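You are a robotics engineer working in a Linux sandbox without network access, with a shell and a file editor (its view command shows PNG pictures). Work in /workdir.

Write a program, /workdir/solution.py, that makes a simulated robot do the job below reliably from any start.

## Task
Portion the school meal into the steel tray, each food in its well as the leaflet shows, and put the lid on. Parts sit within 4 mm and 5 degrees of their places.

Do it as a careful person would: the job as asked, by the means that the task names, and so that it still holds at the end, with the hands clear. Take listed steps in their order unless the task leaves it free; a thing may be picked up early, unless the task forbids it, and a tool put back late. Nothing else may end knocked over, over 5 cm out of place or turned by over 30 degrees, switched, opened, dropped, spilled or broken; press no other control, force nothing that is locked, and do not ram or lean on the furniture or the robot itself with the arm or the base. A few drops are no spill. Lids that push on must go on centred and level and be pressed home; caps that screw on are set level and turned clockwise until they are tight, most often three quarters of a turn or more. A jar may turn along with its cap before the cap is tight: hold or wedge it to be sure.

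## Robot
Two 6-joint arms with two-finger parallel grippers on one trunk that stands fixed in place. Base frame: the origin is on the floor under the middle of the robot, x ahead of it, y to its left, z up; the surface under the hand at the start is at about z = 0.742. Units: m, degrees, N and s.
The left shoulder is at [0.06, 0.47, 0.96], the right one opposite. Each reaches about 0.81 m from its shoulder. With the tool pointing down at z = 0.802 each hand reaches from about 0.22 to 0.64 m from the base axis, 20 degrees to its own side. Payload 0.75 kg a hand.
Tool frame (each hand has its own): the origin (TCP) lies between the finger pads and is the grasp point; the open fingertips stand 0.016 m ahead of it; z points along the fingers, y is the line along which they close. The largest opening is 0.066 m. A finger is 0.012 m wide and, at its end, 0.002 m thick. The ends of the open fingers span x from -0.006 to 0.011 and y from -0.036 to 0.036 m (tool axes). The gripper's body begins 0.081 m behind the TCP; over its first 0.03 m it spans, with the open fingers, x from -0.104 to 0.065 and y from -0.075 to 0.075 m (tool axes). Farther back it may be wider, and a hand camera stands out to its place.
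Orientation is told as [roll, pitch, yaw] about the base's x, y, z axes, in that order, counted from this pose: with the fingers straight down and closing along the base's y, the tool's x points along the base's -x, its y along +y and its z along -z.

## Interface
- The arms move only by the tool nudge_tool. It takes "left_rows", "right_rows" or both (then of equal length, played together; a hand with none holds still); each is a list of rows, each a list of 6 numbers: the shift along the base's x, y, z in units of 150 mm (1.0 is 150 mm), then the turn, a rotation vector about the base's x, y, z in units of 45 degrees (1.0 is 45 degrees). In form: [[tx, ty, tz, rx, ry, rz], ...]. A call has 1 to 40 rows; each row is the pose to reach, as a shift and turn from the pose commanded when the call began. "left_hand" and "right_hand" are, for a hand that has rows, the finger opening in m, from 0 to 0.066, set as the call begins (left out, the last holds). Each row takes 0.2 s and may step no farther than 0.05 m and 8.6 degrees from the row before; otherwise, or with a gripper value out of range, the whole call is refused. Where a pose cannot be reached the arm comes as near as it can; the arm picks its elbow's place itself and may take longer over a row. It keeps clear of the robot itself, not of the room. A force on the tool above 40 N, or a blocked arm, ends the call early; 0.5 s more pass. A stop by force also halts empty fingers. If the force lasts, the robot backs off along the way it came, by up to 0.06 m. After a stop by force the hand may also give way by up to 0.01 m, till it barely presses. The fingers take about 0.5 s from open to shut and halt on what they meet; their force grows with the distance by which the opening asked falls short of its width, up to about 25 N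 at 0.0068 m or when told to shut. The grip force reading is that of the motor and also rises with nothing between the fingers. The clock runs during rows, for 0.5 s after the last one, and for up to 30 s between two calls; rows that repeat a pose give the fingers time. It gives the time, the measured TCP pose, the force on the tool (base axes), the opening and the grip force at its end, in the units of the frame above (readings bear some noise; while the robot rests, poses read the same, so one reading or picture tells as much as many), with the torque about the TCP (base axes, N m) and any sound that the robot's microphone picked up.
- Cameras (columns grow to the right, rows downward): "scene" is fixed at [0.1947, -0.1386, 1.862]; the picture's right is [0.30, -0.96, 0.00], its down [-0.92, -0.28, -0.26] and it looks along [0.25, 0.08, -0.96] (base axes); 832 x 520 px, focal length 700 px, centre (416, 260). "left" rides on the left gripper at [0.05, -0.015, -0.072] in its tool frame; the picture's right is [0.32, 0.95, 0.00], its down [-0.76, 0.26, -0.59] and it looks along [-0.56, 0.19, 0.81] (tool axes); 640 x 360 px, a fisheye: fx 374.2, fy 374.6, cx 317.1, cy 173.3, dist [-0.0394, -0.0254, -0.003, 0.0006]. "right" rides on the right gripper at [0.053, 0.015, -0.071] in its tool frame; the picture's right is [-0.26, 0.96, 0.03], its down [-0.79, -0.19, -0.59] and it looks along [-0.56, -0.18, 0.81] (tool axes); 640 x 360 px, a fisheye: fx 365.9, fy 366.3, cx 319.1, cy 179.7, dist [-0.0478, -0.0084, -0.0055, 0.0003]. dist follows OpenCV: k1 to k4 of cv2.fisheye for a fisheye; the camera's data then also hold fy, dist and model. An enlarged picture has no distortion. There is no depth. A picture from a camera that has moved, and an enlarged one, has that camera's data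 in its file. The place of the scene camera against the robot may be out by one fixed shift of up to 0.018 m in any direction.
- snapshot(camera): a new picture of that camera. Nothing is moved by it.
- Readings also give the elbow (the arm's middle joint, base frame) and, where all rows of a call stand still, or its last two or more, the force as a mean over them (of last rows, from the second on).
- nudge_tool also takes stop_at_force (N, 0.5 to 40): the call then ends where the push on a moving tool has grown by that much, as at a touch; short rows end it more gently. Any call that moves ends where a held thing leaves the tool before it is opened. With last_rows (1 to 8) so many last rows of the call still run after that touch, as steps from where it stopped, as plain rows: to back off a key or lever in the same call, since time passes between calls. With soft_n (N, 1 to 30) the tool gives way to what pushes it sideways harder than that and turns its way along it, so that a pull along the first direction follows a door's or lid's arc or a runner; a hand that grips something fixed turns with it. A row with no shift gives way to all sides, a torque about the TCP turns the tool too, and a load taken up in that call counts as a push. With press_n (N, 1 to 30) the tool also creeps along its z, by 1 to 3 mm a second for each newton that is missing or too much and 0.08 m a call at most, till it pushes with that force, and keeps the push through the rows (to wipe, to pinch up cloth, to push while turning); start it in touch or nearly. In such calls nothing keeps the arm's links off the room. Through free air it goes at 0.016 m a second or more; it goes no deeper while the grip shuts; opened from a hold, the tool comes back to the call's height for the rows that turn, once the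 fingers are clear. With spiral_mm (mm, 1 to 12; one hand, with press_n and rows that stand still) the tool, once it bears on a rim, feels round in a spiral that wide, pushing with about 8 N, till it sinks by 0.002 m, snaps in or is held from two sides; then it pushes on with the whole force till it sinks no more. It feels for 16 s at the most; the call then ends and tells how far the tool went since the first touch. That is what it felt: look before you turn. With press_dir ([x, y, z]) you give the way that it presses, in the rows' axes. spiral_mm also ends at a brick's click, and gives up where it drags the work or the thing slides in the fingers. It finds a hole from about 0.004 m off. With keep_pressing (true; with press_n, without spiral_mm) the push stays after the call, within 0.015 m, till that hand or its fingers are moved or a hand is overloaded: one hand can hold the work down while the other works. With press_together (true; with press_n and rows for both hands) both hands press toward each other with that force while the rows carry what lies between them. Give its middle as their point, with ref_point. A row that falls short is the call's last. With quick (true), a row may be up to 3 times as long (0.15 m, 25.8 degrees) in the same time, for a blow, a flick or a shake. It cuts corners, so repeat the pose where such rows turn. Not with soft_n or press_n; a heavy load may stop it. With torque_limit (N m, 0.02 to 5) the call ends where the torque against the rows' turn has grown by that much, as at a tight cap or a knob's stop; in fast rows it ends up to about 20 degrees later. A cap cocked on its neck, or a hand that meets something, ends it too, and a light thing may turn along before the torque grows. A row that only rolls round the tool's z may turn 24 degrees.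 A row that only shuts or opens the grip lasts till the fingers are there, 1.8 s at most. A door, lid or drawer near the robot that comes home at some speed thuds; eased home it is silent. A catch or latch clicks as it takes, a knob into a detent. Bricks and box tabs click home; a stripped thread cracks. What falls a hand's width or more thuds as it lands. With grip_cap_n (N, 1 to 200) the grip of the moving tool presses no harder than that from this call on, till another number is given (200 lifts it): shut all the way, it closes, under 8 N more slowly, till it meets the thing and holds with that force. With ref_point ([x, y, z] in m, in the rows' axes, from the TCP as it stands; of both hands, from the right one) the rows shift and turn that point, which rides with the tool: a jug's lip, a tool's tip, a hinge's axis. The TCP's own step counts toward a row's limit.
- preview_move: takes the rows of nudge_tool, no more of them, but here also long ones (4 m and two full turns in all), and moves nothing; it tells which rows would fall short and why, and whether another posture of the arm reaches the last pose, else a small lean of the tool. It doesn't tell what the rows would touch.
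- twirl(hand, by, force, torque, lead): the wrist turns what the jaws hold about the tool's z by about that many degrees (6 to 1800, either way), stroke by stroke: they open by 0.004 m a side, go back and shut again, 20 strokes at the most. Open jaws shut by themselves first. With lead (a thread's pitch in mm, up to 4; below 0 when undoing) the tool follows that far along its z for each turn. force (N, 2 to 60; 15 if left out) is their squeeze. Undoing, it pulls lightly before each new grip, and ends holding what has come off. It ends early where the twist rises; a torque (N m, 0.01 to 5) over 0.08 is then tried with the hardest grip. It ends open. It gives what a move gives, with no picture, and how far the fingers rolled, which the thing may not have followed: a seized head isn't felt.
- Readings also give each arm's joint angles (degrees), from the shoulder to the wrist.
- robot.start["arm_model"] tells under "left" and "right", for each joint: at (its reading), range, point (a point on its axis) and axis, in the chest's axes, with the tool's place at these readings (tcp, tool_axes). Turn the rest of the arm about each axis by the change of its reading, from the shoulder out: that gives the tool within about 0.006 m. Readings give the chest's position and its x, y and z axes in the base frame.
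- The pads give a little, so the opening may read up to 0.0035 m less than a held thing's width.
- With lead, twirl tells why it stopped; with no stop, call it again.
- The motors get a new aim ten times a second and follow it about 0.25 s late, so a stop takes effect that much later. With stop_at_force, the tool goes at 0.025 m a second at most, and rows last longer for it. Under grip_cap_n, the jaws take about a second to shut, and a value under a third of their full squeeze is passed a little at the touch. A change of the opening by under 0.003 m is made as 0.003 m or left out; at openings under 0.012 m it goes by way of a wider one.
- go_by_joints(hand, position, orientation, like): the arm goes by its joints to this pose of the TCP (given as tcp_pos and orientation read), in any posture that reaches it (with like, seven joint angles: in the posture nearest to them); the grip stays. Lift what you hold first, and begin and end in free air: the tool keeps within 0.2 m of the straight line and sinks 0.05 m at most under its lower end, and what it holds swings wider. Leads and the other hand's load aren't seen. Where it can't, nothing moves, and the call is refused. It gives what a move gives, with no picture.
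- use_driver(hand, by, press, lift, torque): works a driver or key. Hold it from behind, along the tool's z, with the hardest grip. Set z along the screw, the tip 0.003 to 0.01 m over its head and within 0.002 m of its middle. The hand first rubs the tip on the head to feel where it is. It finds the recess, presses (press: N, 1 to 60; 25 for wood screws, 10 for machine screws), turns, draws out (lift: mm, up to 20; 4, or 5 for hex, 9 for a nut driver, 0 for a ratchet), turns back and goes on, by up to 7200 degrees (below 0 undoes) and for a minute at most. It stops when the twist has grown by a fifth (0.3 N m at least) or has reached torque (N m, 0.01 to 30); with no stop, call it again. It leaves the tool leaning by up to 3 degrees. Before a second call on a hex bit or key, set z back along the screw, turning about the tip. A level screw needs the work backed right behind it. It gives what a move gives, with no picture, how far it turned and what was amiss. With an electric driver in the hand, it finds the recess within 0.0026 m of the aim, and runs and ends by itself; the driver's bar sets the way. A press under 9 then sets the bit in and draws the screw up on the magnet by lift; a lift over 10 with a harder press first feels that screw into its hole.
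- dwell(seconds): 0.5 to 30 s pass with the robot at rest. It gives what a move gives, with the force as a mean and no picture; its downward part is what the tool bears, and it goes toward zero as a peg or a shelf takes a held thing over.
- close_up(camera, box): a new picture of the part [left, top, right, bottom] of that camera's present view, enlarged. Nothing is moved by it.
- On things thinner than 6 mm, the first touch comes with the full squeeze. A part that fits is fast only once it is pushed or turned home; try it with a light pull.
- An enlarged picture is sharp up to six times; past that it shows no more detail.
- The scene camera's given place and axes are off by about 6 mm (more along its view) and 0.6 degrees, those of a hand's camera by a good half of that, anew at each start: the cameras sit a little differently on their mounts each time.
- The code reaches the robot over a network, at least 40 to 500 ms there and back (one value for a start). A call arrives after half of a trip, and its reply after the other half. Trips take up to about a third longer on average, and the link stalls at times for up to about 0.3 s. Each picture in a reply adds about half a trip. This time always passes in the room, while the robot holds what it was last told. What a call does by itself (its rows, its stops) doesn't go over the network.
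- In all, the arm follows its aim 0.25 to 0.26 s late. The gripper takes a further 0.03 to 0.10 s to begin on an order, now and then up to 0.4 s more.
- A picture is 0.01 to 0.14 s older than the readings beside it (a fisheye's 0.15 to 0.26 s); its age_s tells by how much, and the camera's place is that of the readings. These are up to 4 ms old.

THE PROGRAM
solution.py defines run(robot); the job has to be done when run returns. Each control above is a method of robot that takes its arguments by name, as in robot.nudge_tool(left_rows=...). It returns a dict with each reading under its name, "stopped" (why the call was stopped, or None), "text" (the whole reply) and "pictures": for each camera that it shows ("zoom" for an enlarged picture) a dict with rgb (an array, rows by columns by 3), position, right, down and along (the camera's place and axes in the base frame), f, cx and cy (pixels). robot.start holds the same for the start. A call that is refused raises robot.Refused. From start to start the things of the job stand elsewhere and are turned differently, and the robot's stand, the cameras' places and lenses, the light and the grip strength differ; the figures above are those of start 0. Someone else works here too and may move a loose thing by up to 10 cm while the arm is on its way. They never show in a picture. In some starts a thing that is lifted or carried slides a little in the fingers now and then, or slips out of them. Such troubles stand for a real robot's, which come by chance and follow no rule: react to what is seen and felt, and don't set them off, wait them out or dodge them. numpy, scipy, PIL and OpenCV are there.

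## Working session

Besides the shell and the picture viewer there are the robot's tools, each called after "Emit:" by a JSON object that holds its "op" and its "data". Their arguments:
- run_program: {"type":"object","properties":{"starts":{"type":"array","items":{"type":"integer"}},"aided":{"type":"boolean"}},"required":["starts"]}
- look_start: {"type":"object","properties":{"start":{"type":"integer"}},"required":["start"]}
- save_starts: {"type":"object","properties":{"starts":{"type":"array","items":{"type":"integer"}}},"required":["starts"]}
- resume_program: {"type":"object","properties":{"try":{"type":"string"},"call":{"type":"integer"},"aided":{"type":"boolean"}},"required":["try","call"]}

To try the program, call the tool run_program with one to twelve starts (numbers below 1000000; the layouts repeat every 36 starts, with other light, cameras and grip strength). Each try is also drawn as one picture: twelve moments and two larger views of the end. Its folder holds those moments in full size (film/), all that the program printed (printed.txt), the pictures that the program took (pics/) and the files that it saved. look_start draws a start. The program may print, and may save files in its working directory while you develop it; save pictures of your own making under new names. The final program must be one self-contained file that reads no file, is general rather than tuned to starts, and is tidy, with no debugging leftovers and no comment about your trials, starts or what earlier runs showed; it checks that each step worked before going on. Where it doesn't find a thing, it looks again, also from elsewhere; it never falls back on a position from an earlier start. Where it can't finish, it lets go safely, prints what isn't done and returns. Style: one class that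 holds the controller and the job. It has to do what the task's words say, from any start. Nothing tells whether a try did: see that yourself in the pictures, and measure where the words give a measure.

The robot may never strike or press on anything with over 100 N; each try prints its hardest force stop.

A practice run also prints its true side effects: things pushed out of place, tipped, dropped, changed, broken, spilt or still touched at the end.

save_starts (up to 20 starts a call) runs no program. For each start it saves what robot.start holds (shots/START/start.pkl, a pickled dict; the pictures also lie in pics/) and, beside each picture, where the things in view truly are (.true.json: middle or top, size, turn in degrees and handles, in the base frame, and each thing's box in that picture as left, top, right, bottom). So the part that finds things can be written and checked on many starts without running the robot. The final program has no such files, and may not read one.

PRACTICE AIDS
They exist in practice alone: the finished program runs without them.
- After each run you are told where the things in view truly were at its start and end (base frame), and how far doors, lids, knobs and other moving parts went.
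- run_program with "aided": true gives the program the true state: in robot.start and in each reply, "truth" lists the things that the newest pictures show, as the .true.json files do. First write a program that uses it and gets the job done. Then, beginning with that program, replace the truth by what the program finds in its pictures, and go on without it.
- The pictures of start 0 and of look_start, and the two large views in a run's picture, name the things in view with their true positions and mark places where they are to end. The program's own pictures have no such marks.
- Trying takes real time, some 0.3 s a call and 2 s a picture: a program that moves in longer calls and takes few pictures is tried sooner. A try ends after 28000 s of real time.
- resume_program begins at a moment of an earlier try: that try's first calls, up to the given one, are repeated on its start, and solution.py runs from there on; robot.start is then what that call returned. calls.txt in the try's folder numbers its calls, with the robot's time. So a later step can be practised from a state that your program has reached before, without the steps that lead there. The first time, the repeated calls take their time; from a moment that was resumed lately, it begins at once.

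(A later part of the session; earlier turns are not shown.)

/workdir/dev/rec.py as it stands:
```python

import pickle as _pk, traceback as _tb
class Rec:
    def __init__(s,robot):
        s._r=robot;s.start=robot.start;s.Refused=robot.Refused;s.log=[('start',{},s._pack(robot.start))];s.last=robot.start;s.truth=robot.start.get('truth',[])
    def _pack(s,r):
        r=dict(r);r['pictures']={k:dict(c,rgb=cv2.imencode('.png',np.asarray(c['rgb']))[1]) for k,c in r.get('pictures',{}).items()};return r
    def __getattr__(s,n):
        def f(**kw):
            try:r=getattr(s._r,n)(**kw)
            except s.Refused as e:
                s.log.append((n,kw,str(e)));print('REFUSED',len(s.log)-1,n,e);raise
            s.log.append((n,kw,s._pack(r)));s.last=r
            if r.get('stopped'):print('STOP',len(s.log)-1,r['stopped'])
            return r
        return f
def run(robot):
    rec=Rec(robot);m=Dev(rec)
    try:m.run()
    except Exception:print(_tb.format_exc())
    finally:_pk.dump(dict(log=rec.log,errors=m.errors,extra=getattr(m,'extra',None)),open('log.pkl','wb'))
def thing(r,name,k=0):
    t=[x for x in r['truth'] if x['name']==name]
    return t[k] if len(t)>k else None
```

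Emit:
{"op": "run_program", "data": {"starts": [3,7], "aided": true}}

```text
start 3: the program ran to its end; ended at 392 s after 135 calls; force stops 2, the hardest at 46 N; side effects: none; picture: runs/020_start3/film.png
truly, at the start (base frame, m): school meal tray middle [0.589, -0.205, 0.766], turned 7.0 degrees; rice round middle [0.346, 0.169, 0.767], turned -84.0 degrees; rice round middle [0.353, 0.057, 0.767], turned -65.0 degrees; rice round middle [0.462, 0.016, 0.767], turned 8.0 degrees; tempeh block middle [0.454, 0.156, 0.757], turned -166.0 degrees; tempeh block middle [0.436, 0.089, 0.757], turned -114.0 degrees; fried drumstick middle [0.55, 0.165, 0.763], turned 114.0 degrees; corn cob piece middle [0.368, -0.023, 0.766], turned 179.0 degrees; watermelon piece middle [0.538, 0.027, 0.76], turned 112.0 degrees; school meal tray lid middle [0.534, -0.544, 0.798], turned 113.0 degrees; serving pan middle [0.447, 0.084, 0.756], turned -82.0 degrees; lid stand middle [0.548, -0.519, 0.77], turned -63.0 degrees; serving glove box middle [0.784, 0.235, 0.774], turned -129.0 degrees
truly, at the end (base frame, m): school meal tray middle [0.53, -0.196, 0.766], turned 11.0 degrees; rice round middle [0.346, 0.169, 0.767], turned -84.0 degrees; rice round middle [0.353, 0.057, 0.767], turned -65.0 degrees; rice round middle [0.462, 0.016, 0.767], turned 8.0 degrees; tempeh block middle [0.454, 0.156, 0.757], turned -166.0 degrees; tempeh block middle [0.436, 0.089, 0.757], turned -114.0 degrees; fried drumstick middle [0.55, 0.165, 0.763], turned 114.0 degrees; corn cob piece middle [0.368, -0.023, 0.766], turned 179.0 degrees; watermelon piece middle [0.538, 0.027, 0.76], turned 112.0 degrees; school meal tray lid middle [0.545, -0.486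, 0.786], turned -154.0 degrees; lid stand middle [0.582, -0.588, 0.77], turned -56.0 degrees
51 [141, 424, 0, 40, array([ 8., 11.]), 50]
51 slide tray right 0.8417 [-60.0, -15.0, 0.0, 0.0, 0.0, 0.0] [0.0, 0.0076, 0.0279]
55 pinch 0.009 [2.2, 0.5, 3.1]
56 slid 0.009 [10.2, 4.6, -4.6]
65   see tray m0.82 s2.89 [-0.5, -1.5, 1.0, 0.0, 0.0, 0.2] true [0.3, -2.0, 0.0, 0.0, 0.0, 1.0]
65 [-1, 526, 0, -1, array([ 8., 11.]), 8]
73   see lid m0.87 s2.89 [-0.3, -0.1, -1.6, 0.0, 0.0, 0.0] true [-1.9, 0.3, 0.7, 0.0, 0.0, -0.2]
73 under 8.2314 26.0 None [-0.04, 0.1045] 15 0 True [18, 8] [18, 8]
77 before [-0.1, -0.5, 0.2, 0.3, -0.1, -0.4] [0.0, 0.0, 0.0, 0.0, 0.0, 0.0]
78 under 19.607 5.4545 92.0 [-0.1414, 0.04] 0 0 False [18, 8] [30, 14]
89 before [-29.4, 78.5, 10.9, -18.7, 96.4, -52.6] [1000.0, 0.0, 0.0, 1.0, 0.0, 1.0]
90 under 19.607 5.4545 5.4545 [-0.1414, 0.04] 0 0 False [18, 8] [30, 14]
96 shut 0.0 0.0 [-55.6, 35.1, 3.7, -14.0, 91.2, -48.2]
99 lifted [-319.7, 38.9, 46.9, 0.0, 0.0, -74.0] tray [0.0, 0.0, 0.0, 0.0, 0.0, -0.0] held [-27.5, 68.7, 125.2, 83.9, 0.0, -85.4] [5.4, 0.5, -2.1] 
103 over [-319.7, 38.9, 46.9, 0.0, 0.0, -74.0] tray [0.0, 0.0, 0.0, 0.0, 0.0, -0.0] held [-136.0, -63.1, 110.7, 112.3, 0.0, -1.9] [0.0, 0.3, 2.9] 
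STOP 105 stopped in row 11 (right hand): the force on the tool passed its limit at 46 N (the readings are from after the stop); the commanded pose is now the measured one
STOP 106 stopped in row 37 (right hand): the force on the tool passed its limit at 44 N (the readings are from after the stop); the commanded pose is now the measured one
107 down [-354.9, 46.9, 46.9, 0.0, 0.0, -65.0] tray [0.0, 0.0, 0.0, 0.0, 0.0, -0.0] held [-36.7, -20.4, 25.5, 109.6, 0.0, 3.1] [-3.8, -0.7, 2.1] 
111 hooked [-280.1, 40.4, 35.9, 13.0, -0.0, 18.0] tray [2.0, 11.0, 0.0, 0.0, 0.0, 1.0] held [-164.4, 175.9, -42.1, 116.0, 13.0, -89.5] [4.5, -0.4, -5.0] 
113 open [-280.1, 40.4, 35.9, 13.0, -0.0, 18.0] tray [2.0, 11.0, 0.0, 0.0, 0.0, 1.0] [3.9, -1.3, -4.3] 
119 low [-277.7, 36.0, 35.9, 13.0, -0.0, 16.0] tray [2.0, 12.0, 0.0, 0.0, 0.0, 2.0] [4.2, 1.1, -3.8] 
123 out [-264.6, 21.0, 34.9, 13.0, -0.0, 18.0] tray [0.9, 25.0, 0.0, 0.0, 0.0, 3.0] [5.5, -1.6, -2.6] 
135 end [-264.6, 21.0, 34.9, 13.0, -0.0, 18.0] tray [0.9, 25.0, 0.0, 0.0, 0.0, 3.0] [0.8, 1.0, -6.1]

start 7: the program ran to its end; ended at 419 s after 154 calls; force stops 0; side effects: none; picture: runs/020_start7/film.png
truly, at the start (base frame, m): school meal tray middle [0.517, -0.205, 0.758], turned 134.0 degrees; rice round middle [0.392, 0.268, 0.757], turned 95.0 degrees; rice round middle [0.386, 0.187, 0.757], turned 119.0 degrees; rice round middle [0.41, 0.104, 0.757], turned 135.0 degrees; tempeh block middle [0.464, 0.235, 0.747], turned -176.0 degrees; tempeh block middle [0.502, 0.184, 0.747], turned -166.0 degrees; fried drumstick middle [0.591, 0.227, 0.754], turned -39.0 degrees; corn cob piece middle [0.47, 0.089, 0.756], turned -12.0 degrees; watermelon piece middle [0.564, 0.121, 0.75], turned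 -81.0 degrees; school meal tray lid middle [0.514, -0.45, 0.79], turned 151.0 degrees; serving pan middle [0.489, 0.175, 0.745], turned -87.0 degrees
truly, at the end (base frame, m): school meal tray middle [0.438, -0.119, 0.758], turned 88.0 degrees; rice round middle [0.392, 0.268, 0.757], turned 95.0 degrees; rice round middle [0.386, 0.187, 0.757], turned 119.0 degrees; rice round middle [0.41, 0.104, 0.757], turned 135.0 degrees; tempeh block middle [0.464, 0.235, 0.747], turned -176.0 degrees; tempeh block middle [0.502, 0.184, 0.747], turned -166.0 degrees; fried drumstick middle [0.591, 0.227, 0.754], turned -39.0 degrees; corn cob piece middle [0.47, 0.089, 0.756], turned -12.0 degrees; watermelon piece middle [0.564, 0.121, 0.75], turned -81.0 degrees; school meal tray lid middle [0.462, -0.388, 0.78], turned 179.0 degrees; lid stand middle [0.517, -0.445, 0.762], turned -72.0 degrees
51 [96, 178, 0, 45, array([14., 27.]), 67]
51 slide tray right 1.7815 [-45.0, 60.0, 0.0, 0.0, 0.0, -10.0] [0.0, 0.008, 0.0294]
59 pinch 0.0092 [9.0, 5.2, -0.4]
60 slid 0.0092 [4.1, 2.3, -0.6]
69   see tray m0.87 s2.97 [-0.4, -0.7, -0.5, 0.0, 0.0, 0.3] true [-0.4, -1.3, 0.0, 0.0, 0.0, 1.0]
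69 [92, 164, 2, 37, array([14., 21.]), 58]
69 slide tray right 3.4401 [-15.0, 0.0, 0.0, 0.0, 0.0, -40.0] [0.0, 0.008, 0.0294]
73 pinch 0.0092 [-4.4, -3.3, 2.8]
74 slid 0.0092 [7.9, 5.3, -4.7]
83   see tray m0.83 s2.98 [-0.8, -1.5, 1.0, 0.0, 0.0, 0.9] true [-1.0, -0.9, 0.0, 0.0, 0.0, 0.0]
83 [1, 247, 0, 1, array([20., 23.]), 22]
91   see lid m0.86 s2.95 [0.2, 0.5, -0.0, 0.0, 0.0, -0.2] true [3.3, 1.2, -1.7, 0.0, 0.0, 0.3]
91 under 20.8509 37.0909 None [0.0, 0.1101] -15 180 True [18, 8] [30, 14]
100 before [388.0, -89.9, 192.8, 112.9, -2.1, 30.8] [0.0, 1000.0, 0.0, 0.0, 1.0, 1.0]
101 under 20.8509 37.0909 37.0909 [0.0, 0.1101] -15 180 True [18, 8] [30, 14]
107 shut 0.0001 0.1 [289.1, -30.6, 45.4, 94.7, -1.3, 32.1]
110 lifted [-84.2, 296.8, 47.7, 0.0, 0.0, 66.0] tray [0.0, 0.0, 0.0, 0.0, 0.0, 0.0] held [-192.0, -105.1, -97.1, 73.4, 0.0, -7.2] [7.5, -1.0, -3.8] 
114 over [-84.2, 296.8, 47.7, 0.0, 0.0, 66.0] tray [0.0, 0.0, 0.0, 0.0, 0.0, 0.0] held [-285.7, -188.8, -156.8, 107.0, 0.0, -50.0] [-13.6, 3.9, 9.9] 
130 down [-27.1, 240.6, 37.7, 15.0, 0.0, -86.0] tray [-3.2, 17.0, 0.0, 0.0, 0.0, 3.0] held [94.1, 188.3, 49.8, 68.3, 15.0, -85.5] [7.0, -0.1, -4.1] 
135 hooked [-27.0, 239.6, 37.7, 15.0, 0.0, -86.0] tray [-3.2, 17.0, 0.0, 0.0, 0.0, 3.0] held [101.5, 198.1, 53.9, 73.3, 15.0, 90.0] [6.1, 1.1, -6.4] 
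137 open [-27.0, 239.6, 37.7, 15.0, 0.0, -86.0] tray [-18.3, 27.8, 0.0, 0.0, 0.0, 3.0] [3.1, -0.1, 4.3] 
140 low [-27.0, 239.6, 37.7, 15.0, 0.0, -86.0] tray [-18.3, 27.8, 0.0, 0.0, 0.0, 3.0] [10.9, -1.8, -5.6] 
144 out [-27.0, 239.6, 37.7, 15.0, 0.0, -86.0] tray [-18.3, 27.8, 0.0, 0.0, 0.0, 3.0] [7.7, -1.4, -5.3] 
154 end [-27.0, 239.6, 37.7, 15.0, 0.0, -86.0] tray [-18.3, 27.8, 0.0, 0.0, 0.0, 3.0] [3.6, -5.0, 2.7]
```

```bash
cd /workdir && ls -la . src dev && cat b.sh
```

```text
.:
total 132
drwxr-xr-x 10 agent agent  4096 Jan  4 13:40 .
drwxr-xr-x 22 root  root   4096 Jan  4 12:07 ..
drwxr-xr-x  2 agent agent  4096 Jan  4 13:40 __pycache__
-rwxr-xr-x  1 agent agent   115 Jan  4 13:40 b.sh
drwxr-xr-x  2 agent agent  4096 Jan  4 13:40 dev
-rw-r--r--  1 agent agent   939 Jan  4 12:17 mosaic.py
drwxr-xr-x  2 agent agent  4096 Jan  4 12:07 pics
drwxr-xr-x 44 agent agent  4096 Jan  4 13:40 runs
drwxr-xr-x 38 agent agent  4096 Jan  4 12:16 shots
-rw-r--r--  1 agent agent 71806 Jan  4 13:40 solution.py
drwxr-xr-x  2 agent agent  4096 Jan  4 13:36 src
drwxr-xr-x  3 agent agent  4096 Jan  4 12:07 start0
-rw-r--r--  1 agent agent   592 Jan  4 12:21 tile.py
drwxr-xr-x  2 agent agent  4096 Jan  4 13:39 v

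dev:
total 180
drwxr-xr-x  2 agent agent 4096 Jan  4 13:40 .
drwxr-xr-x 10 agent agent 4096 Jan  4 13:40 ..
-rw-r--r--  1 agent agent 2152 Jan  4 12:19 base.py
-rw-r--r--  1 agent agent 4173 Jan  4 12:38 cal1.py
-rw-r--r--  1 agent agent 1008 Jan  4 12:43 cal2.py
-rw-r--r--  1 agent agent  853 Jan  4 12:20 cam.py
-rw-r--r--  1 agent agent  863 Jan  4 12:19 e1.py
-rw-r--r--  1 agent agent  648 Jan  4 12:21 e2.py
-rw-r--r--  1 agent agent 1159 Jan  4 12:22 e3.py
-rw-r--r--  1 agent agent 1827 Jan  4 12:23 e4.py
-rw-r--r--  1 agent agent 1214 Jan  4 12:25 e5.py
-rw-r--r--  1 agent agent 1744 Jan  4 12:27 e6.py
-rw-r--r--  1 agent agent 1362 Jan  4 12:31 e7.py
-rw-r--r--  1 agent agent 2067 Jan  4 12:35 e8.py
-rw-r--r--  1 agent agent 2201 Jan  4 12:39 e9.py
-rw-r--r--  1 agent agent 1708 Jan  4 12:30 fit1.py
-rw-r--r--  1 agent agent 1740 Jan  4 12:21 kin.py
-rw-r--r--  1 agent agent  496 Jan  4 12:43 lag.py
-rw-r--r--  1 agent agent 1059 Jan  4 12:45 lag2.py
-rw-r--r--  1 agent agent 4745 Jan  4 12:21 lib.py
-rw-r--r--  1 agent agent 2179 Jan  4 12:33 meas.py
-rw-r--r--  1 agent agent  740 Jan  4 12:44 o1.py
-rw-r--r--  1 agent agent 3227 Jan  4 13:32 off.py
-rw-r--r--  1 agent agent 1093 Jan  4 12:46 rec.py
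-rw-r--r--  1 agent agent 4082 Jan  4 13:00 shapefit.py
-rw-r--r--  1 agent agent 3053 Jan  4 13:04 shapefit2.py
-rw-r--r--  1 agent agent  117 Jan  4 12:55 t1.py
-rw-r--r--  1 agent agent  771 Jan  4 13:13 t10.py
-rw-r--r--  1 agent agent 1662 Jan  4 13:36 t11.py
-rw-r--r--  1 agent agent  498 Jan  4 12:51 t2.py
-rw-r--r--  1 agent agent  553 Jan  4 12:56 t3.py
-rw-r--r--  1 agent agent  838 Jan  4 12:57 t4.py
-rw-r--r--  1 agent agent 1158 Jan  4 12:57 t5.py
-rw-r--r--  1 agent agent 1500 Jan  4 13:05 t6.py
-rw-r--r--  1 agent agent  551 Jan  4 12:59 t7.py
-rw-r--r--  1 agent agent 1007 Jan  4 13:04 t8.py
-rw-r--r--  1 agent agent 1084 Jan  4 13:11 t9.py
-rw-r--r--  1 agent agent 1087 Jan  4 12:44 top.py
-rw-r--r--  1 agent agent 1416 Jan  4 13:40 x0.py
-rw-r--r--  1 agent agent  621 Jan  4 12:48 x1.py
-rw-r--r--  1 agent agent 2539 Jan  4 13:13 x2.py
-rw-r--r--  1 agent agent 1535 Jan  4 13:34 x3.py
-rw-r--r--  1 agent agent 1445 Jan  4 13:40 x4.py

src:
total 88
drwxr-xr-x  2 agent agent  4096 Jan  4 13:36 .
drwxr-xr-x 10 agent agent  4096 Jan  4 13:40 ..
-rw-r--r--  1 agent agent  6902 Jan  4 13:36 a_head.py
-rw-r--r--  1 agent agent 16133 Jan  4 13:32 b_things.py
-rw-r--r--  1 agent agent  9321 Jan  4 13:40 c_plan.py
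-rw-r--r--  1 agent agent 15898 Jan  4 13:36 d_class.py
-rw-r--r--  1 agent agent  8573 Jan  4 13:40 e_job.py
-rw-r--r--  1 agent agent  5177 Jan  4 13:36 f_slide.py
-rw-r--r--  1 agent agent  5848 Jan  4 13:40 g_lid.py
#!/bin/sh
cd /workdir; cat src/*.py dev/x0.py dev/$1.py dev/rec.py > solution.py; python -m py_compile solution.py
```

```bash
cd /workdir && cat src/a_head.py src/b_things.py
```

```text
"""Portions the school meal into the steel tray and puts the lid on.

Lengths are in metres and angles in degrees. Poses are 4 x 4 matrices in the base frame; a hand's
pose is that of the point midway between its fingertips.
"""
from itertools import combinations, product
from types import SimpleNamespace

import cv2
import numpy as np
from scipy import ndimage
from scipy.spatial.transform import Rotation

inv, norm = np.linalg.inv, np.linalg.norm


# ---------------------------------------------------------------------------------- geometry

def shift(x=0.0, y=0.0, z=0.0):
    """Translation; arrays give a stack of them."""
    step = np.stack(np.broadcast_arrays(x, y, z), -1)
    pose = np.tile(np.eye(4), step.shape[:-1] + (1, 1))
    pose[..., :3, 3] = step
    return pose


def turn(axis, degrees):
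    """Rotation about 'x', 'y' or 'z'; an array gives a stack of them."""
    angle = np.radians(degrees)
    i, j = {'x': (1, 2), 'y': (2, 0), 'z': (0, 1)}[axis]
    pose = np.tile(np.eye(4), np.shape(angle) + (1, 1))
    pose[..., i, i] = pose[..., j, j] = np.cos(angle)
    pose[..., j, i], pose[..., i, j] = np.sin(angle), -np.sin(angle)
    return pose


def frame(position, rotation):
    pose = shift(*position)
    pose[:3, :3] = rotation.as_matrix()
    return pose


def level(x, y, z, yaw):
    return shift(x, y, z) @ turn('z', yaw)


def yaw_of(pose):
    return np.degrees(np.arctan2(pose[..., 1, 0], pose[..., 0, 0]))


def wrap(angle, period=360.0):
    return (angle + period / 2) % period - period / 2


def carry(pose, points):
    """Points moved by a pose, or by each of a stack of poses."""
    return points @ np.swapaxes(pose[..., :3, :3], -1, -2) + pose[..., None, :3, 3]


def difference(start, end):
    """Shift and rotation vector, in base axes, that lead from one pose to another."""
    spin = Rotation.from_matrix(end[:3, :3] @ start[:3, :3].T)
    return np.r_[end[:3, 3] - start[:3, 3], spin.as_rotvec(degrees=True)]


def displaced(pose, change):
    """The inverse of difference."""
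    spin = Rotation.from_rotvec(change[3:], degrees=True) * Rotation.from_matrix(pose[:3, :3])
    return frame(pose[:3, 3] + change[:3], spin)


def between(start, end, count):
    """So many poses on the straight way from start to end, without the start."""
    change = difference(start, end)
    return [displaced(start, change * (i + 1) / count) for i in range(count)]


def grid(*axes):
    """All combinations of the values given, as one flat array for each axis."""
    return [a.ravel() for a in np.meshgrid(*axes, indexing='ij')]


# ------------------------------------------------------------------------------------- robot

HANDS = ('left', 'right')
OTHER = {'left': 'right', 'right': 'left'}
SHOULDER = {'left': np.array([0.06, 0.47, 0.96]), 'right': np.array([0.06, -0.47, 0.96])}
SENSE = {'left': np.array([-1, 1, 1, -1, 1, -1]), 'right': np.ones(6)}
UPPER_ARM, ELBOW_BEND = np.hypot(0.3, 0.06), np.degrees(np.arctan2(0.06, 0.3))
FOREARM, WRIST = 0.3, 0.1997
JOINT_RANGE = np.array([[-165, -95, 15, -165, -99, -166], [165, 67.5, 170, 165, 119, 166]])
TIP = shift(0.0035, 0, 0.016)
TOOL_DOWN = turn('y', 180)
WIDE = 0.066
PARKED = np.array([-50, -8, 93, 0, 90, -50])
CALIBRATION_POSTURES = np.array([
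    [41, -1, 86, 0, 83, -4], [52, 20, 70, -30, 80, -20], [23, 17, 53, 37, 94, 46],
    [49, 32, 46, 12, 94, 12], [40, -39, 111, -42, 59, -102], [-24, -8, 93, 31, 64, -154],
    [-13, 19, 101, 61, 81, -59], [8, 14, 145, 129, 77, -65], [5, -5, 90, 0, 80, 20],
    [25, -10, 88, 25, 70, 125]])
# Expected size of the errors that calibration finds. For each arm: six joint offsets, the shift of
# its base, and the shift and turn of its camera; last, the shift and turn of the scene camera.
ARM_ERRORS = [1.2] * 3 + [3.0] * 3 + [0.005] * 3 + [0.003] * 3 + [0.25] * 3
ERROR_SIZE = np.array(ARM_ERRORS * 2 + [0.012] * 3 + [0.5] * 3)


def forward(hand, joints):
    """TCP pose for the six joint angles."""
    a, b, c, d, e, f = np.moveaxis(joints * SENSE[hand], -1, 0)
    return (shift(*SHOULDER[hand]) @ turn('z', a) @ turn('y', b + ELBOW_BEND) @ shift(z=UPPER_ARM)
            @ turn('y', c - ELBOW_BEND) @ shift(z=FOREARM)
            @ turn('z', d) @ turn('y', e) @ turn('z', f) @ shift(z=WRIST))


def inverse(hand, tcp, flipped=False, longest=UPPER_ARM + FOREARM - 1e-6):
    """Joint angles for a TCP pose; for one out of reach, those that come nearest."""
    x, y, z = np.moveaxis(tcp[..., :3, 3] - WRIST * tcp[..., :3, 2] - SHOULDER[hand], -1, 0)
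    span = np.clip(np.sqrt(x * x + y * y + z * z), 0.02, longest)
    a = np.degrees(np.arctan2(y, x))
    rise = np.arccos((UPPER_ARM ** 2 + span ** 2 - FOREARM ** 2) / (2 * UPPER_ARM * span))
    b = np.degrees(np.arctan2(np.hypot(x, y), z) - rise)
    c = np.degrees(np.arccos((span ** 2 - UPPER_ARM ** 2 - FOREARM ** 2)
                             / (2 * UPPER_ARM * FOREARM)))
    m = turn('y', -b - c) @ turn('z', -a) @ tcp
    s = -1 if flipped else 1
    d, e, f = np.degrees([np.arctan2(s * m[..., 1, 2], s * m[..., 0, 2]),
                          s * np.arccos(np.clip(m[..., 2, 2], -1, 1)),
                          np.arctan2(s * m[..., 2, 1], -s * m[..., 2, 0])])
    return np.stack([a, b - ELBOW_BEND, c + ELBOW_BEND, d, e, f], -1) * SENSE[hand]


def in_range(joints, spare=0.0):
    return np.all((joints > JOINT_RANGE[0] + spare) & (joints < JOINT_RANGE[1] - spare), -1)


def joint_lag(joints):
    """How far each joint's command must lead it against weight, and against friction."""
    forearm = FOREARM * np.sin(np.radians(joints[1] + joints[2]))
    reach = forearm + UPPER_ARM * np.sin(np.radians(joints[1] + ELBOW_BEND))
    return (np.array([0, -2.42 * reach, -2.0 * forearm, 0, 0.05, 0]),
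            np.array([0.25, 0.05 + 1.5 * abs(reach), 0.5, 0.15, 0.16, 0.24]))


def finger_points(opening, side, depths):
    """Corners of one finger's cross sections at these distances from its tip."""
    depth, edge, outer = grid(depths, (-1, 1), (0, 1))
    return np.c_[edge * (0.0052 + 0.24 * depth) - 0.04 * depth,
                 side * (opening / 2 + 0.04 * depth + outer * (0.002 + 0.29 * depth)), -depth]


def project(view, points):
    local = carry(inv(view.pose), points)
    return view.centre + view.focal * local[..., :2] / np.maximum(local[..., 2:], 1e-3)


def rays(view, pixels):
    """Unit rays through pixels, in the camera's axes."""
    ray = np.c_[(pixels - view.centre) / view.focal, np.ones(len(pixels))]
    return ray / norm(ray, axis=1, keepdims=True)


def sample(image, pixels):
    return cv2.remap(image, np.clip(pixels, -9, 9999).astype(np.float32), None, cv2.INTER_LINEAR)


def blank_out(view, points):
    """Clears the part of a view's mask that the convex body with these points covers."""
    pixels = np.clip(project(view, points), -9999, 9999).round().astype(np.int32)
    cv2.fillConvexPoly(view.mask, cv2.convexHull(pixels), 0)


# ------------------------------------------------------------------------------------ things
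# Shapes are written in millimetres at nominal size, round the middle of the thing's foot. The
# tray's x points to its three dots and its y to the small wells.

def ring(half_x, half_y, radius, z, x=0.0, y=0.0):
    """A level rectangle with rounded corners."""
    quarter, angle = np.radians(grid((0, 90, 180, 270), np.linspace(0, 90, 7)))
    corner = np.sign(np.c_[np.cos(quarter + 0.7), np.sin(quarter + 0.7)])
    flat = (corner * [half_x - radius, half_y - radius] + [x, y]
            + radius * np.c_[np.cos(quarter + angle), np.sin(quarter + angle)])
    return np.c_[flat, np.full(len(flat), z)] / 1000


def disc(radius, z, x=0.0, y=0.0):
    return ring(radius, radius, radius, z, x, y)


def slab(half_outline, *layers):
    """An outline that is symmetric about x, at each of several (height, size) layers."""
    return np.array([(size * x, side * size * y, z) for x, y in half_outline
                     for side in (-1, 1) for z, size in layers]) / 1000


# Half sizes, corner radius and middle of each well at the rim.
WELLS = [(42.4, 41.0, 18, -89.3, 51.8), (42.4, 41.0, 18, 0, 51.8), (42.4, 41.0, 18, 89.3, 51.8),
         (48.6, 48.6, 48.6, -82.9, -44.2), (79.4, 49.0, 19, 52.0, -43.9)]
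RIM, WELL_FLOOR, WELL_TAPER, DIVIDER = 0.045, 0.004, 0.0088, 0.0079
PAN_FLOOR, PAN_RIM, PAN_WALL = 0.0043, 0.023, 0.02
LID_FOOT, LID_HEIGHT = 0.0475, 0.015
WORK_AREA = (0.55, -0.15, 0.742), (0.42, 0.75)  # middle and half size

# A thing is a list of convex outlines, each with the way in which its inside differs from the
# outside; CONTRAST gives that as weights of red, green and blue.
CONTRAST = {'steel': (1, -1, 0), 'blue': (0, -1, 1), 'warm': (1, 0, -1),
            'dark': (-0.1, -0.1, -0.1), 'bright': (0.25, 0.25, 0.25), 'orange': (1, -0.5, -0.5)}
SHAPES = {
    'tray': [(np.r_[ring(141.8, 103.1, 16, 46), ring(141.8, 103.1, 16, 44)], 'steel')]
    + [(ring(a, b, r, 45, x, y), 'dark') for a, b, r, x, y in WELLS]
    + [(disc(3.8, 46.5, 137.6, y), 'orange') for y in (-11.6, 0, 11.6)],
    'lid': [(np.r_[ring(147, 108.6, 21, 0), ring(147, 108.6, 21, 6),
                   ring(141.7, 103.2, 14, 15)], 'steel'), (disc(19.5, 15.5), 'orange')],
    'pan': [(np.r_[ring(160, 145, 29, 20.5), ring(145.7, 130.7, 15, 0)], 'blue')],
    'rice': [(np.r_[disc(21.9, 0), disc(22.7, 28.6), disc(17.1, 37)], 'warm'),
             (disc(17.3, 37), 'bright')],
    'corn': [(np.r_[disc(22.5, 0), disc(23.5, 35)], 'warm'), (disc(23.3, 35), 'warm')],
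    'tempeh': [(np.r_[ring(26.3, 14.9, 8, low), ring(30.6, 19.2, 10, max(low, 6)),
                      ring(30.6, 19.2, 10, 10), ring(26.3, 14.9, 8, 16)], 'warm') for low in (0, 10)],
    'melon': [(slab([(-29.1, 2), (-27.7, 14), (-25.9, 23.4), (29.1, 16.7)], (low, 1), (22.5, 1)),
               'warm') for low in (0, 22)],
    'drumstick': [(carry(turn('z', 2) @ shift(x=x), part), 'warm') for x, part in (
        (-0.01, slab([(-24.2, 3), (-22.3, 10), (-18.3, 17), (-11.5, 21.8), (-3, 22.4), (7, 20.3),
                      (20, 14.5), (31, 6.5)], (0, 0.72), (9, 1), (21, 1), (30, 0.72))),
        (0.028, slab([(-10, 6.3), (2, 6.3), (5.7, 2)], (8, 0.5), (11.5, 1), (16.5, 1), (20, 0.5))))]}
# The least turn after which a thing is as before (15 stands for any), and the foods' colours.
PERIOD = {'tray': 360, 'lid': 180, 'pan': 180,
          'rice': 15, 'corn': 15, 'tempeh': 180, 'melon': 360, 'drumstick': 360}
COLOUR = {'rice': (200, 196, 188), 'corn': (200, 175, 85), 'tempeh': (170, 130, 75),
          'melon': (190, 85, 85), 'drumstick': (120, 85, 58)}


def thing_at(kind, pose, scale=1.0):
    return SimpleNamespace(kind=kind, pose=pose, scale=scale, match=0.0, seen=0.0)


def body(thing):
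    """All points of a thing's shape, in the base frame."""
    return carry(thing.pose, np.vstack([points for points, _ in SHAPES[thing.kind]]) * thing.scale)


def half_size(thing):
    return np.vstack([points for points, _ in SHAPES[thing.kind]]).max(0) * thing.scale


def middle_of(thing):
    return (thing.pose @ shift(z=half_size(thing)[2] / 2))[:3, 3]


# ------------------------------------------------------------------------------------ seeing

def without(view, things):
    """A view with these things masked."""
    masked = SimpleNamespace(**{**vars(view), 'mask': view.mask.copy()})
    for thing in things:
        blank_out(masked, body(thing))
    return masked


def likeness(rgb, look):
    """From 0 to 1, how much each pixel has the given look."""
    red, green, blue = np.moveaxis(np.log(rgb + 8), -1, 0)
    score = {'dark': lambda: (4.5 - green) / 10, 'bright': lambda: (green - 4.6) / 10,
             'table': lambda: np.minimum(green - red - 0.13, green - blue + 0.1),
             'steel': lambda: red - green + 0.14,
             'blue': lambda: np.minimum(blue - green - 0.14, blue - red - 0.35),
             'warm': lambda: 0.5 * (red - blue + 0.25),
             'orange': lambda: red - np.maximum(green, blue) - 0.13}[look]()
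    return np.clip(0.5 + 5 * score, 0, 1)


def plan_view(views, middle, half, cell):
    """The views' colours on a level plane round a point, and how far each is to be trusted."""
    x, y = np.meshgrid(*[np.arange(-round(h / cell), round(h / cell) + 1) * cell for h in half],
                       indexing='ij')
    points = np.dstack([x, y, 0 * x]) + middle
    layers = []
    for view in views:
        pixels, sight = project(view, points), view.pose[:3, 3] - points
        trust = sample(view.mask, pixels) * (sight[..., 2] / norm(sight, axis=2)) ** 3
        layers.append((sample(view.rgb, pixels), trust.astype(np.float32)))
    return SimpleNamespace(points=points, cell=cell, layers=layers)


def evidence(plan, look):
    total = sum(trust * likeness(rgb, look) for rgb, trust in plan.layers)
    return (total + 0.01) / (sum(trust for _, trust in plan.layers) + 0.02)


def search(plan, thing, yaws):
    """For each yaw and each cell of a plan view, how well a thing's outlines would fit there."""
    side = int(norm(body(thing)[:, :2], axis=1).max() / plan.cell) + 6
    stamps = {}
    for points, look in SHAPES[thing.kind]:
        inside = np.zeros((2 * side + 1,) * 2, np.uint8)
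        corners = carry(thing.pose, points * thing.scale)[:, 1::-1] / plan.cell + side
        cv2.fillConvexPoly(inside, cv2.convexHull((16 * corners).astype(np.int32)), 1, shift=4)
        stamps[look] = np.maximum(stamps.get(look, 0), inside.astype(np.float32))
    scores = np.zeros((len(yaws),) + plan.points.shape[:2], np.float32)
    for look, inside in stamps.items():
        stamp = inside - cv2.GaussianBlur(inside, None, 2)
        stamp *= {'dark': 4, 'orange': 0.3}.get(look, 1) / np.maximum(stamp, 0).sum()
        seen = evidence(plan, look)
        for score, yaw in zip(scores, yaws):
            spin = cv2.getRotationMatrix2D((side, side), float(yaw), 1)
            score += cv2.filter2D(seen, -1, cv2.warpAffine(stamp, spin, stamp.shape))
    return scores


def outline(view, thing, spacing):
    """Points on a thing's outlines in one view, their outward directions and their contrasts."""
    hulls, found = [], []
    for points, look in SHAPES[thing.kind]:
        pixels = project(view, carry(thing.pose, points * thing.scale)).astype(np.float32)
        loop = cv2.convexHull(pixels, returnPoints=False).ravel()
        loop = np.r_[loop, loop[0]]
        sides = np.diff(points[loop], axis=0)
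        ends = np.cumsum(norm(sides, axis=1) + 1e-9)
        along = np.linspace(0, ends[-1], max(int(ends[-1] / spacing), 12), endpoint=False) + 1e-4
        i = np.searchsorted(ends, along)
        back = (ends[i] - along) / (norm(sides[i], axis=1) + 1e-9)
        outward = np.diff(pixels[loop], axis=0)[i, ::-1] * [1, -1]
        found.append(np.c_[points[loop[i + 1]] - sides[i] * back[:, None],
                           outward / (norm(outward, axis=1, keepdims=True) + 1e-9),
                           np.tile(CONTRAST[look], (len(i), 1))])
        hulls.append(pixels[loop])
    if thing.kind == 'drumstick':
        for i, hull in enumerate(hulls[::-1]):
            pixels = project(view, carry(thing.pose, found[i][:, :3] * thing.scale))
            found[i] = found[i][[cv2.pointPolygonTest(hull, tuple(p), False) < 0 for p in pixels]]
    return np.hsplit(np.vstack(found), [3, 5])


def adjusted(thing, change):
    """A thing shifted along and turned about its own axes through its middle, and scaled."""
    middle = shift(z=half_size(thing)[2] / 2)
    return thing_at(thing.kind, thing.pose @ displaced(middle, change[:6]) @ inv(middle),
                    thing.scale + change[6])


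def edge_profiles(view, thing, spread, offsets):
    """Edge strength across the outline, and how far each unit of spread would move the outline."""
    points, outward, weights = outline(view, thing, 0.003 if half_size(thing)[0] < 0.1 else 0.007)
    placed = [carry(t.pose, points * t.scale)
              for t in [thing] + [adjusted(thing, 0.01 * change) for change in np.diag(spread)]]
    pixels = project(view, np.array(placed))
    pixel_size = (norm(rays(view, pixels[0] + outward) - rays(view, pixels[0]), axis=1)
                  * norm(placed[0] - view.pose[:3, 3], axis=1))
    slopes = 100 * np.sum((pixels[1:] - pixels[0]) * outward, 2).T * pixel_size[:, None]
    taps = pixels[0][:, None] + outward[:, None] * (offsets / pixel_size[:, None])[..., None]
    colours = sample(view.rgb, taps)
    profile = np.sum(colours * weights[:, None], 2) / (colours.mean((1, 2))[:, None] + 25)
    blur = max(1.5, 0.6 * np.median(pixel_size) / (offsets[1] - offsets[0]))
    edges = -2.5 * blur * ndimage.gaussian_filter1d(profile, blur, order=1, mode='nearest')
    clear = ndimage.minimum_filter1d(sample(view.mask, taps), int(4 * blur) + 1)
    visible = clear[:, len(offsets) // 2] > 0
    return (edges * clear)[visible], slopes[visible], pixel_size[visible], [visible.mean()]


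def fit(thing, views, spread, reach, hidden_by=()):
    """Moves a thing's model onto its outlines in the views.

    spread tells how unsure x, y, z, the three turns and the scale are, and reach how far off the
    outlines may be. The result's match is the share of the outline in view that lies on an edge,
    and its seen how many whole outlines' worth were in view."""
    spread, state, views = np.array(spread), np.zeros(7), [without(v, hidden_by) for v in views]
    for stage, span in enumerate(np.maximum(reach * np.array([1, 0.6, 0.35, 0.2, 0.1]), 0.0025)):
        offsets = np.linspace(-1.3, 1.3, 53) * span
        now = adjusted(thing, state * spread)
        profiles = [edge_profiles(view, now, spread, offsets) for view in views]
        if sum(len(profile[0]) for profile in profiles) < 8:
            return thing_at(thing.kind, thing.pose, thing.scale)
        edges, slopes, pixel_size, seen = map(np.concatenate, zip(*profiles))
        strength, rows = np.tanh(np.maximum(edges, 0) / 0.2), np.arange(len(edges))
        if stage == 0:
            steps = np.zeros((15 * 15 * 9, 7))
            steps[:, [0, 1, 5]] = np.transpose(grid(*[np.linspace(-1, 1, n) for n in (15, 15, 9)]))
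            steps *= np.minimum(span / (np.abs(slopes).max(0) + 1e-9), 2.5)
            taps = np.clip(steps @ slopes.T / (offsets[1] - offsets[0]) + 26.5, 0, 52).astype(int)
            state += steps[np.argmax(strength[rows, taps].mean(1) - 0.003 * np.sum(steps ** 2, 1))]
            continue
        peaks = strength * (edges == ndimage.maximum_filter1d(edges, 7))
        best = np.argmax(peaks * np.exp(-2 * (offsets / span) ** 2), 1)
        found, noise = offsets[best], np.hypot(span / 6, 0.6 * pixel_size)
        step = np.zeros(7)
        for slack in (3, 2, 1.5, 1, 1):
            miss = (found - slopes @ step) / noise / slack
            weighted = slopes.T * peaks[rows, best] / noise ** 2 / (1 + miss ** 2 / 2) ** 2 / 4
            step = np.linalg.solve(weighted @ slopes + np.eye(7), weighted @ found - state)
        state += step
    result = adjusted(thing, state * spread)
    close = np.abs(found - slopes @ step) < np.hypot(0.0012, pixel_size)
    result.match, result.seen = np.mean(close & (peaks[rows, best] > 0.25)), seen.sum()
    result.miss = found - slopes @ step #DEV
    return result


def steep_views(views, thing, most=8):
    """The views that show most of a thing from above."""
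    def worth(view):
        sight = view.pose[:3, 3] - thing.pose[:3, 3]
        return sample(view.mask, project(view, body(thing)[None])).mean() * sight[2] / norm(sight)
    return [view for view in sorted(views, key=worth, reverse=True)[:most] if worth(view) > 0.1]


def sightings(thing, views, middle, half, count):
    """The likeliest places of a thing, given as resting on the origin, on a level area."""
    large = thing.kind not in COLOUR
    top = body(thing)[:, 2].max() * (1 if large else 0.7)
    plan = plan_view(views, np.add(middle, [0, 0, top]), half, 0.004 if large else 0.002)
    yaws = np.arange(0, PERIOD[thing.kind] if thing.pose[2, 2] > 0.9 else 360, 4 if large else 15)
    scores = search(plan, thing, yaws)
    for _ in range(count):
        _, i, j = np.unravel_index(scores.argmax(), scores.shape)
        near = np.s_[max(i - 10, 0):i + 11, max(j - 10, 0):j + 11]
        for _ in range(int(yaws[-1] // 90) + 1):
            k, i, j = np.unravel_index(scores[:, *near].argmax(), scores[:, *near].shape)
            scores[np.abs(wrap(yaws - yaws[k])) < 50, *near] = -1
            pose = level(*plan.points[near][i, j, :2], middle[2], yaws[k]) @ thing.pose
            yield thing_at(thing.kind, pose, thing.scale)


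def locate(kind, scales, views, middle, half, unsure=(0.0, 0.0), hidden_by=()):
    """Finds the tray, lid or pan; None if it fails. unsure is the spread of height and scale."""
    found = []
    for scale in scales:
        for thing in sightings(thing_at(kind, np.eye(4), scale), views, middle, half, 2):
            chosen = steep_views(views, thing)
            for reach in (0.022, 0.008):
                thing = fit(thing, chosen, (0.01, 0.01, unsure[0], 0, 0, 3, unsure[1]), reach,
                            hidden_by)
            found.append(thing)
    best = max(found, key=lambda t: t.match * min(t.seen, 0.7))
    return best if best.match > 0.45 else None


def off_colour(food, views):
    """The angle between the tint that is seen at a food's place and the one that it should have."""
    points = middle_of(food) + np.dstack(grid(*[np.linspace(-0.009, 0.009, 4)] * 3))
    seen = [sample(v.rgb, project(v, points))[sample(v.mask, project(v, points)) > 0] for v in views]
    logs = np.log([np.median(np.vstack(seen + [[0, 9, 0]]), 0) + 1, COLOUR[food.kind]])
    tints = logs - logs[:, 1:2] + [0, 0.25, 0]
    return np.degrees(np.arccos(tints[0] @ tints[1] / (np.prod(norm(tints, axis=1)) + 1e-9)))


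def find_foods(kinds, scale, views, middle, half, attitudes, known=()):
    """As many as can be found of these foods, resting on a level area beside the known ones."""
    options, taken, kinds = [], [], list(kinds)
    for kind, attitude in product(dict.fromkeys(kinds), attitudes):
        rest = thing_at(kind, attitude, scale)
        rest.pose = shift(*-middle_of(rest)[:2], -body(rest)[:, 2].min()) @ attitude
        for food in sightings(rest, views, middle, half, 14):
            tint = off_colour(food, views)
            if tint < 45:
                for reach in (0.01, 0.004):
                    food = fit(food, views, (0.005, 0.005, 0.001, 0, 0, 8, 0), reach, known)
                options.append((food.match * min(food.seen / 0.7, 1) - tint / 150, food))
                food.tint, food.worth = tint, options[-1][0] #DEV
    for worth, food in sorted(options, key=lambda option: -option[0]):
        apart = all(norm(middle_of(food) - middle_of(other)) > 0.025 for other in [*taken, *known])
        if worth > 0.4 and apart and food.kind in kinds:
            kinds.remove(food.kind)
            taken.append(food)
    find_foods.rest = [f for _, f in sorted(options, key=lambda option: -option[0]) if not any(f is t for t in taken)] #DEV
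    return taken
```

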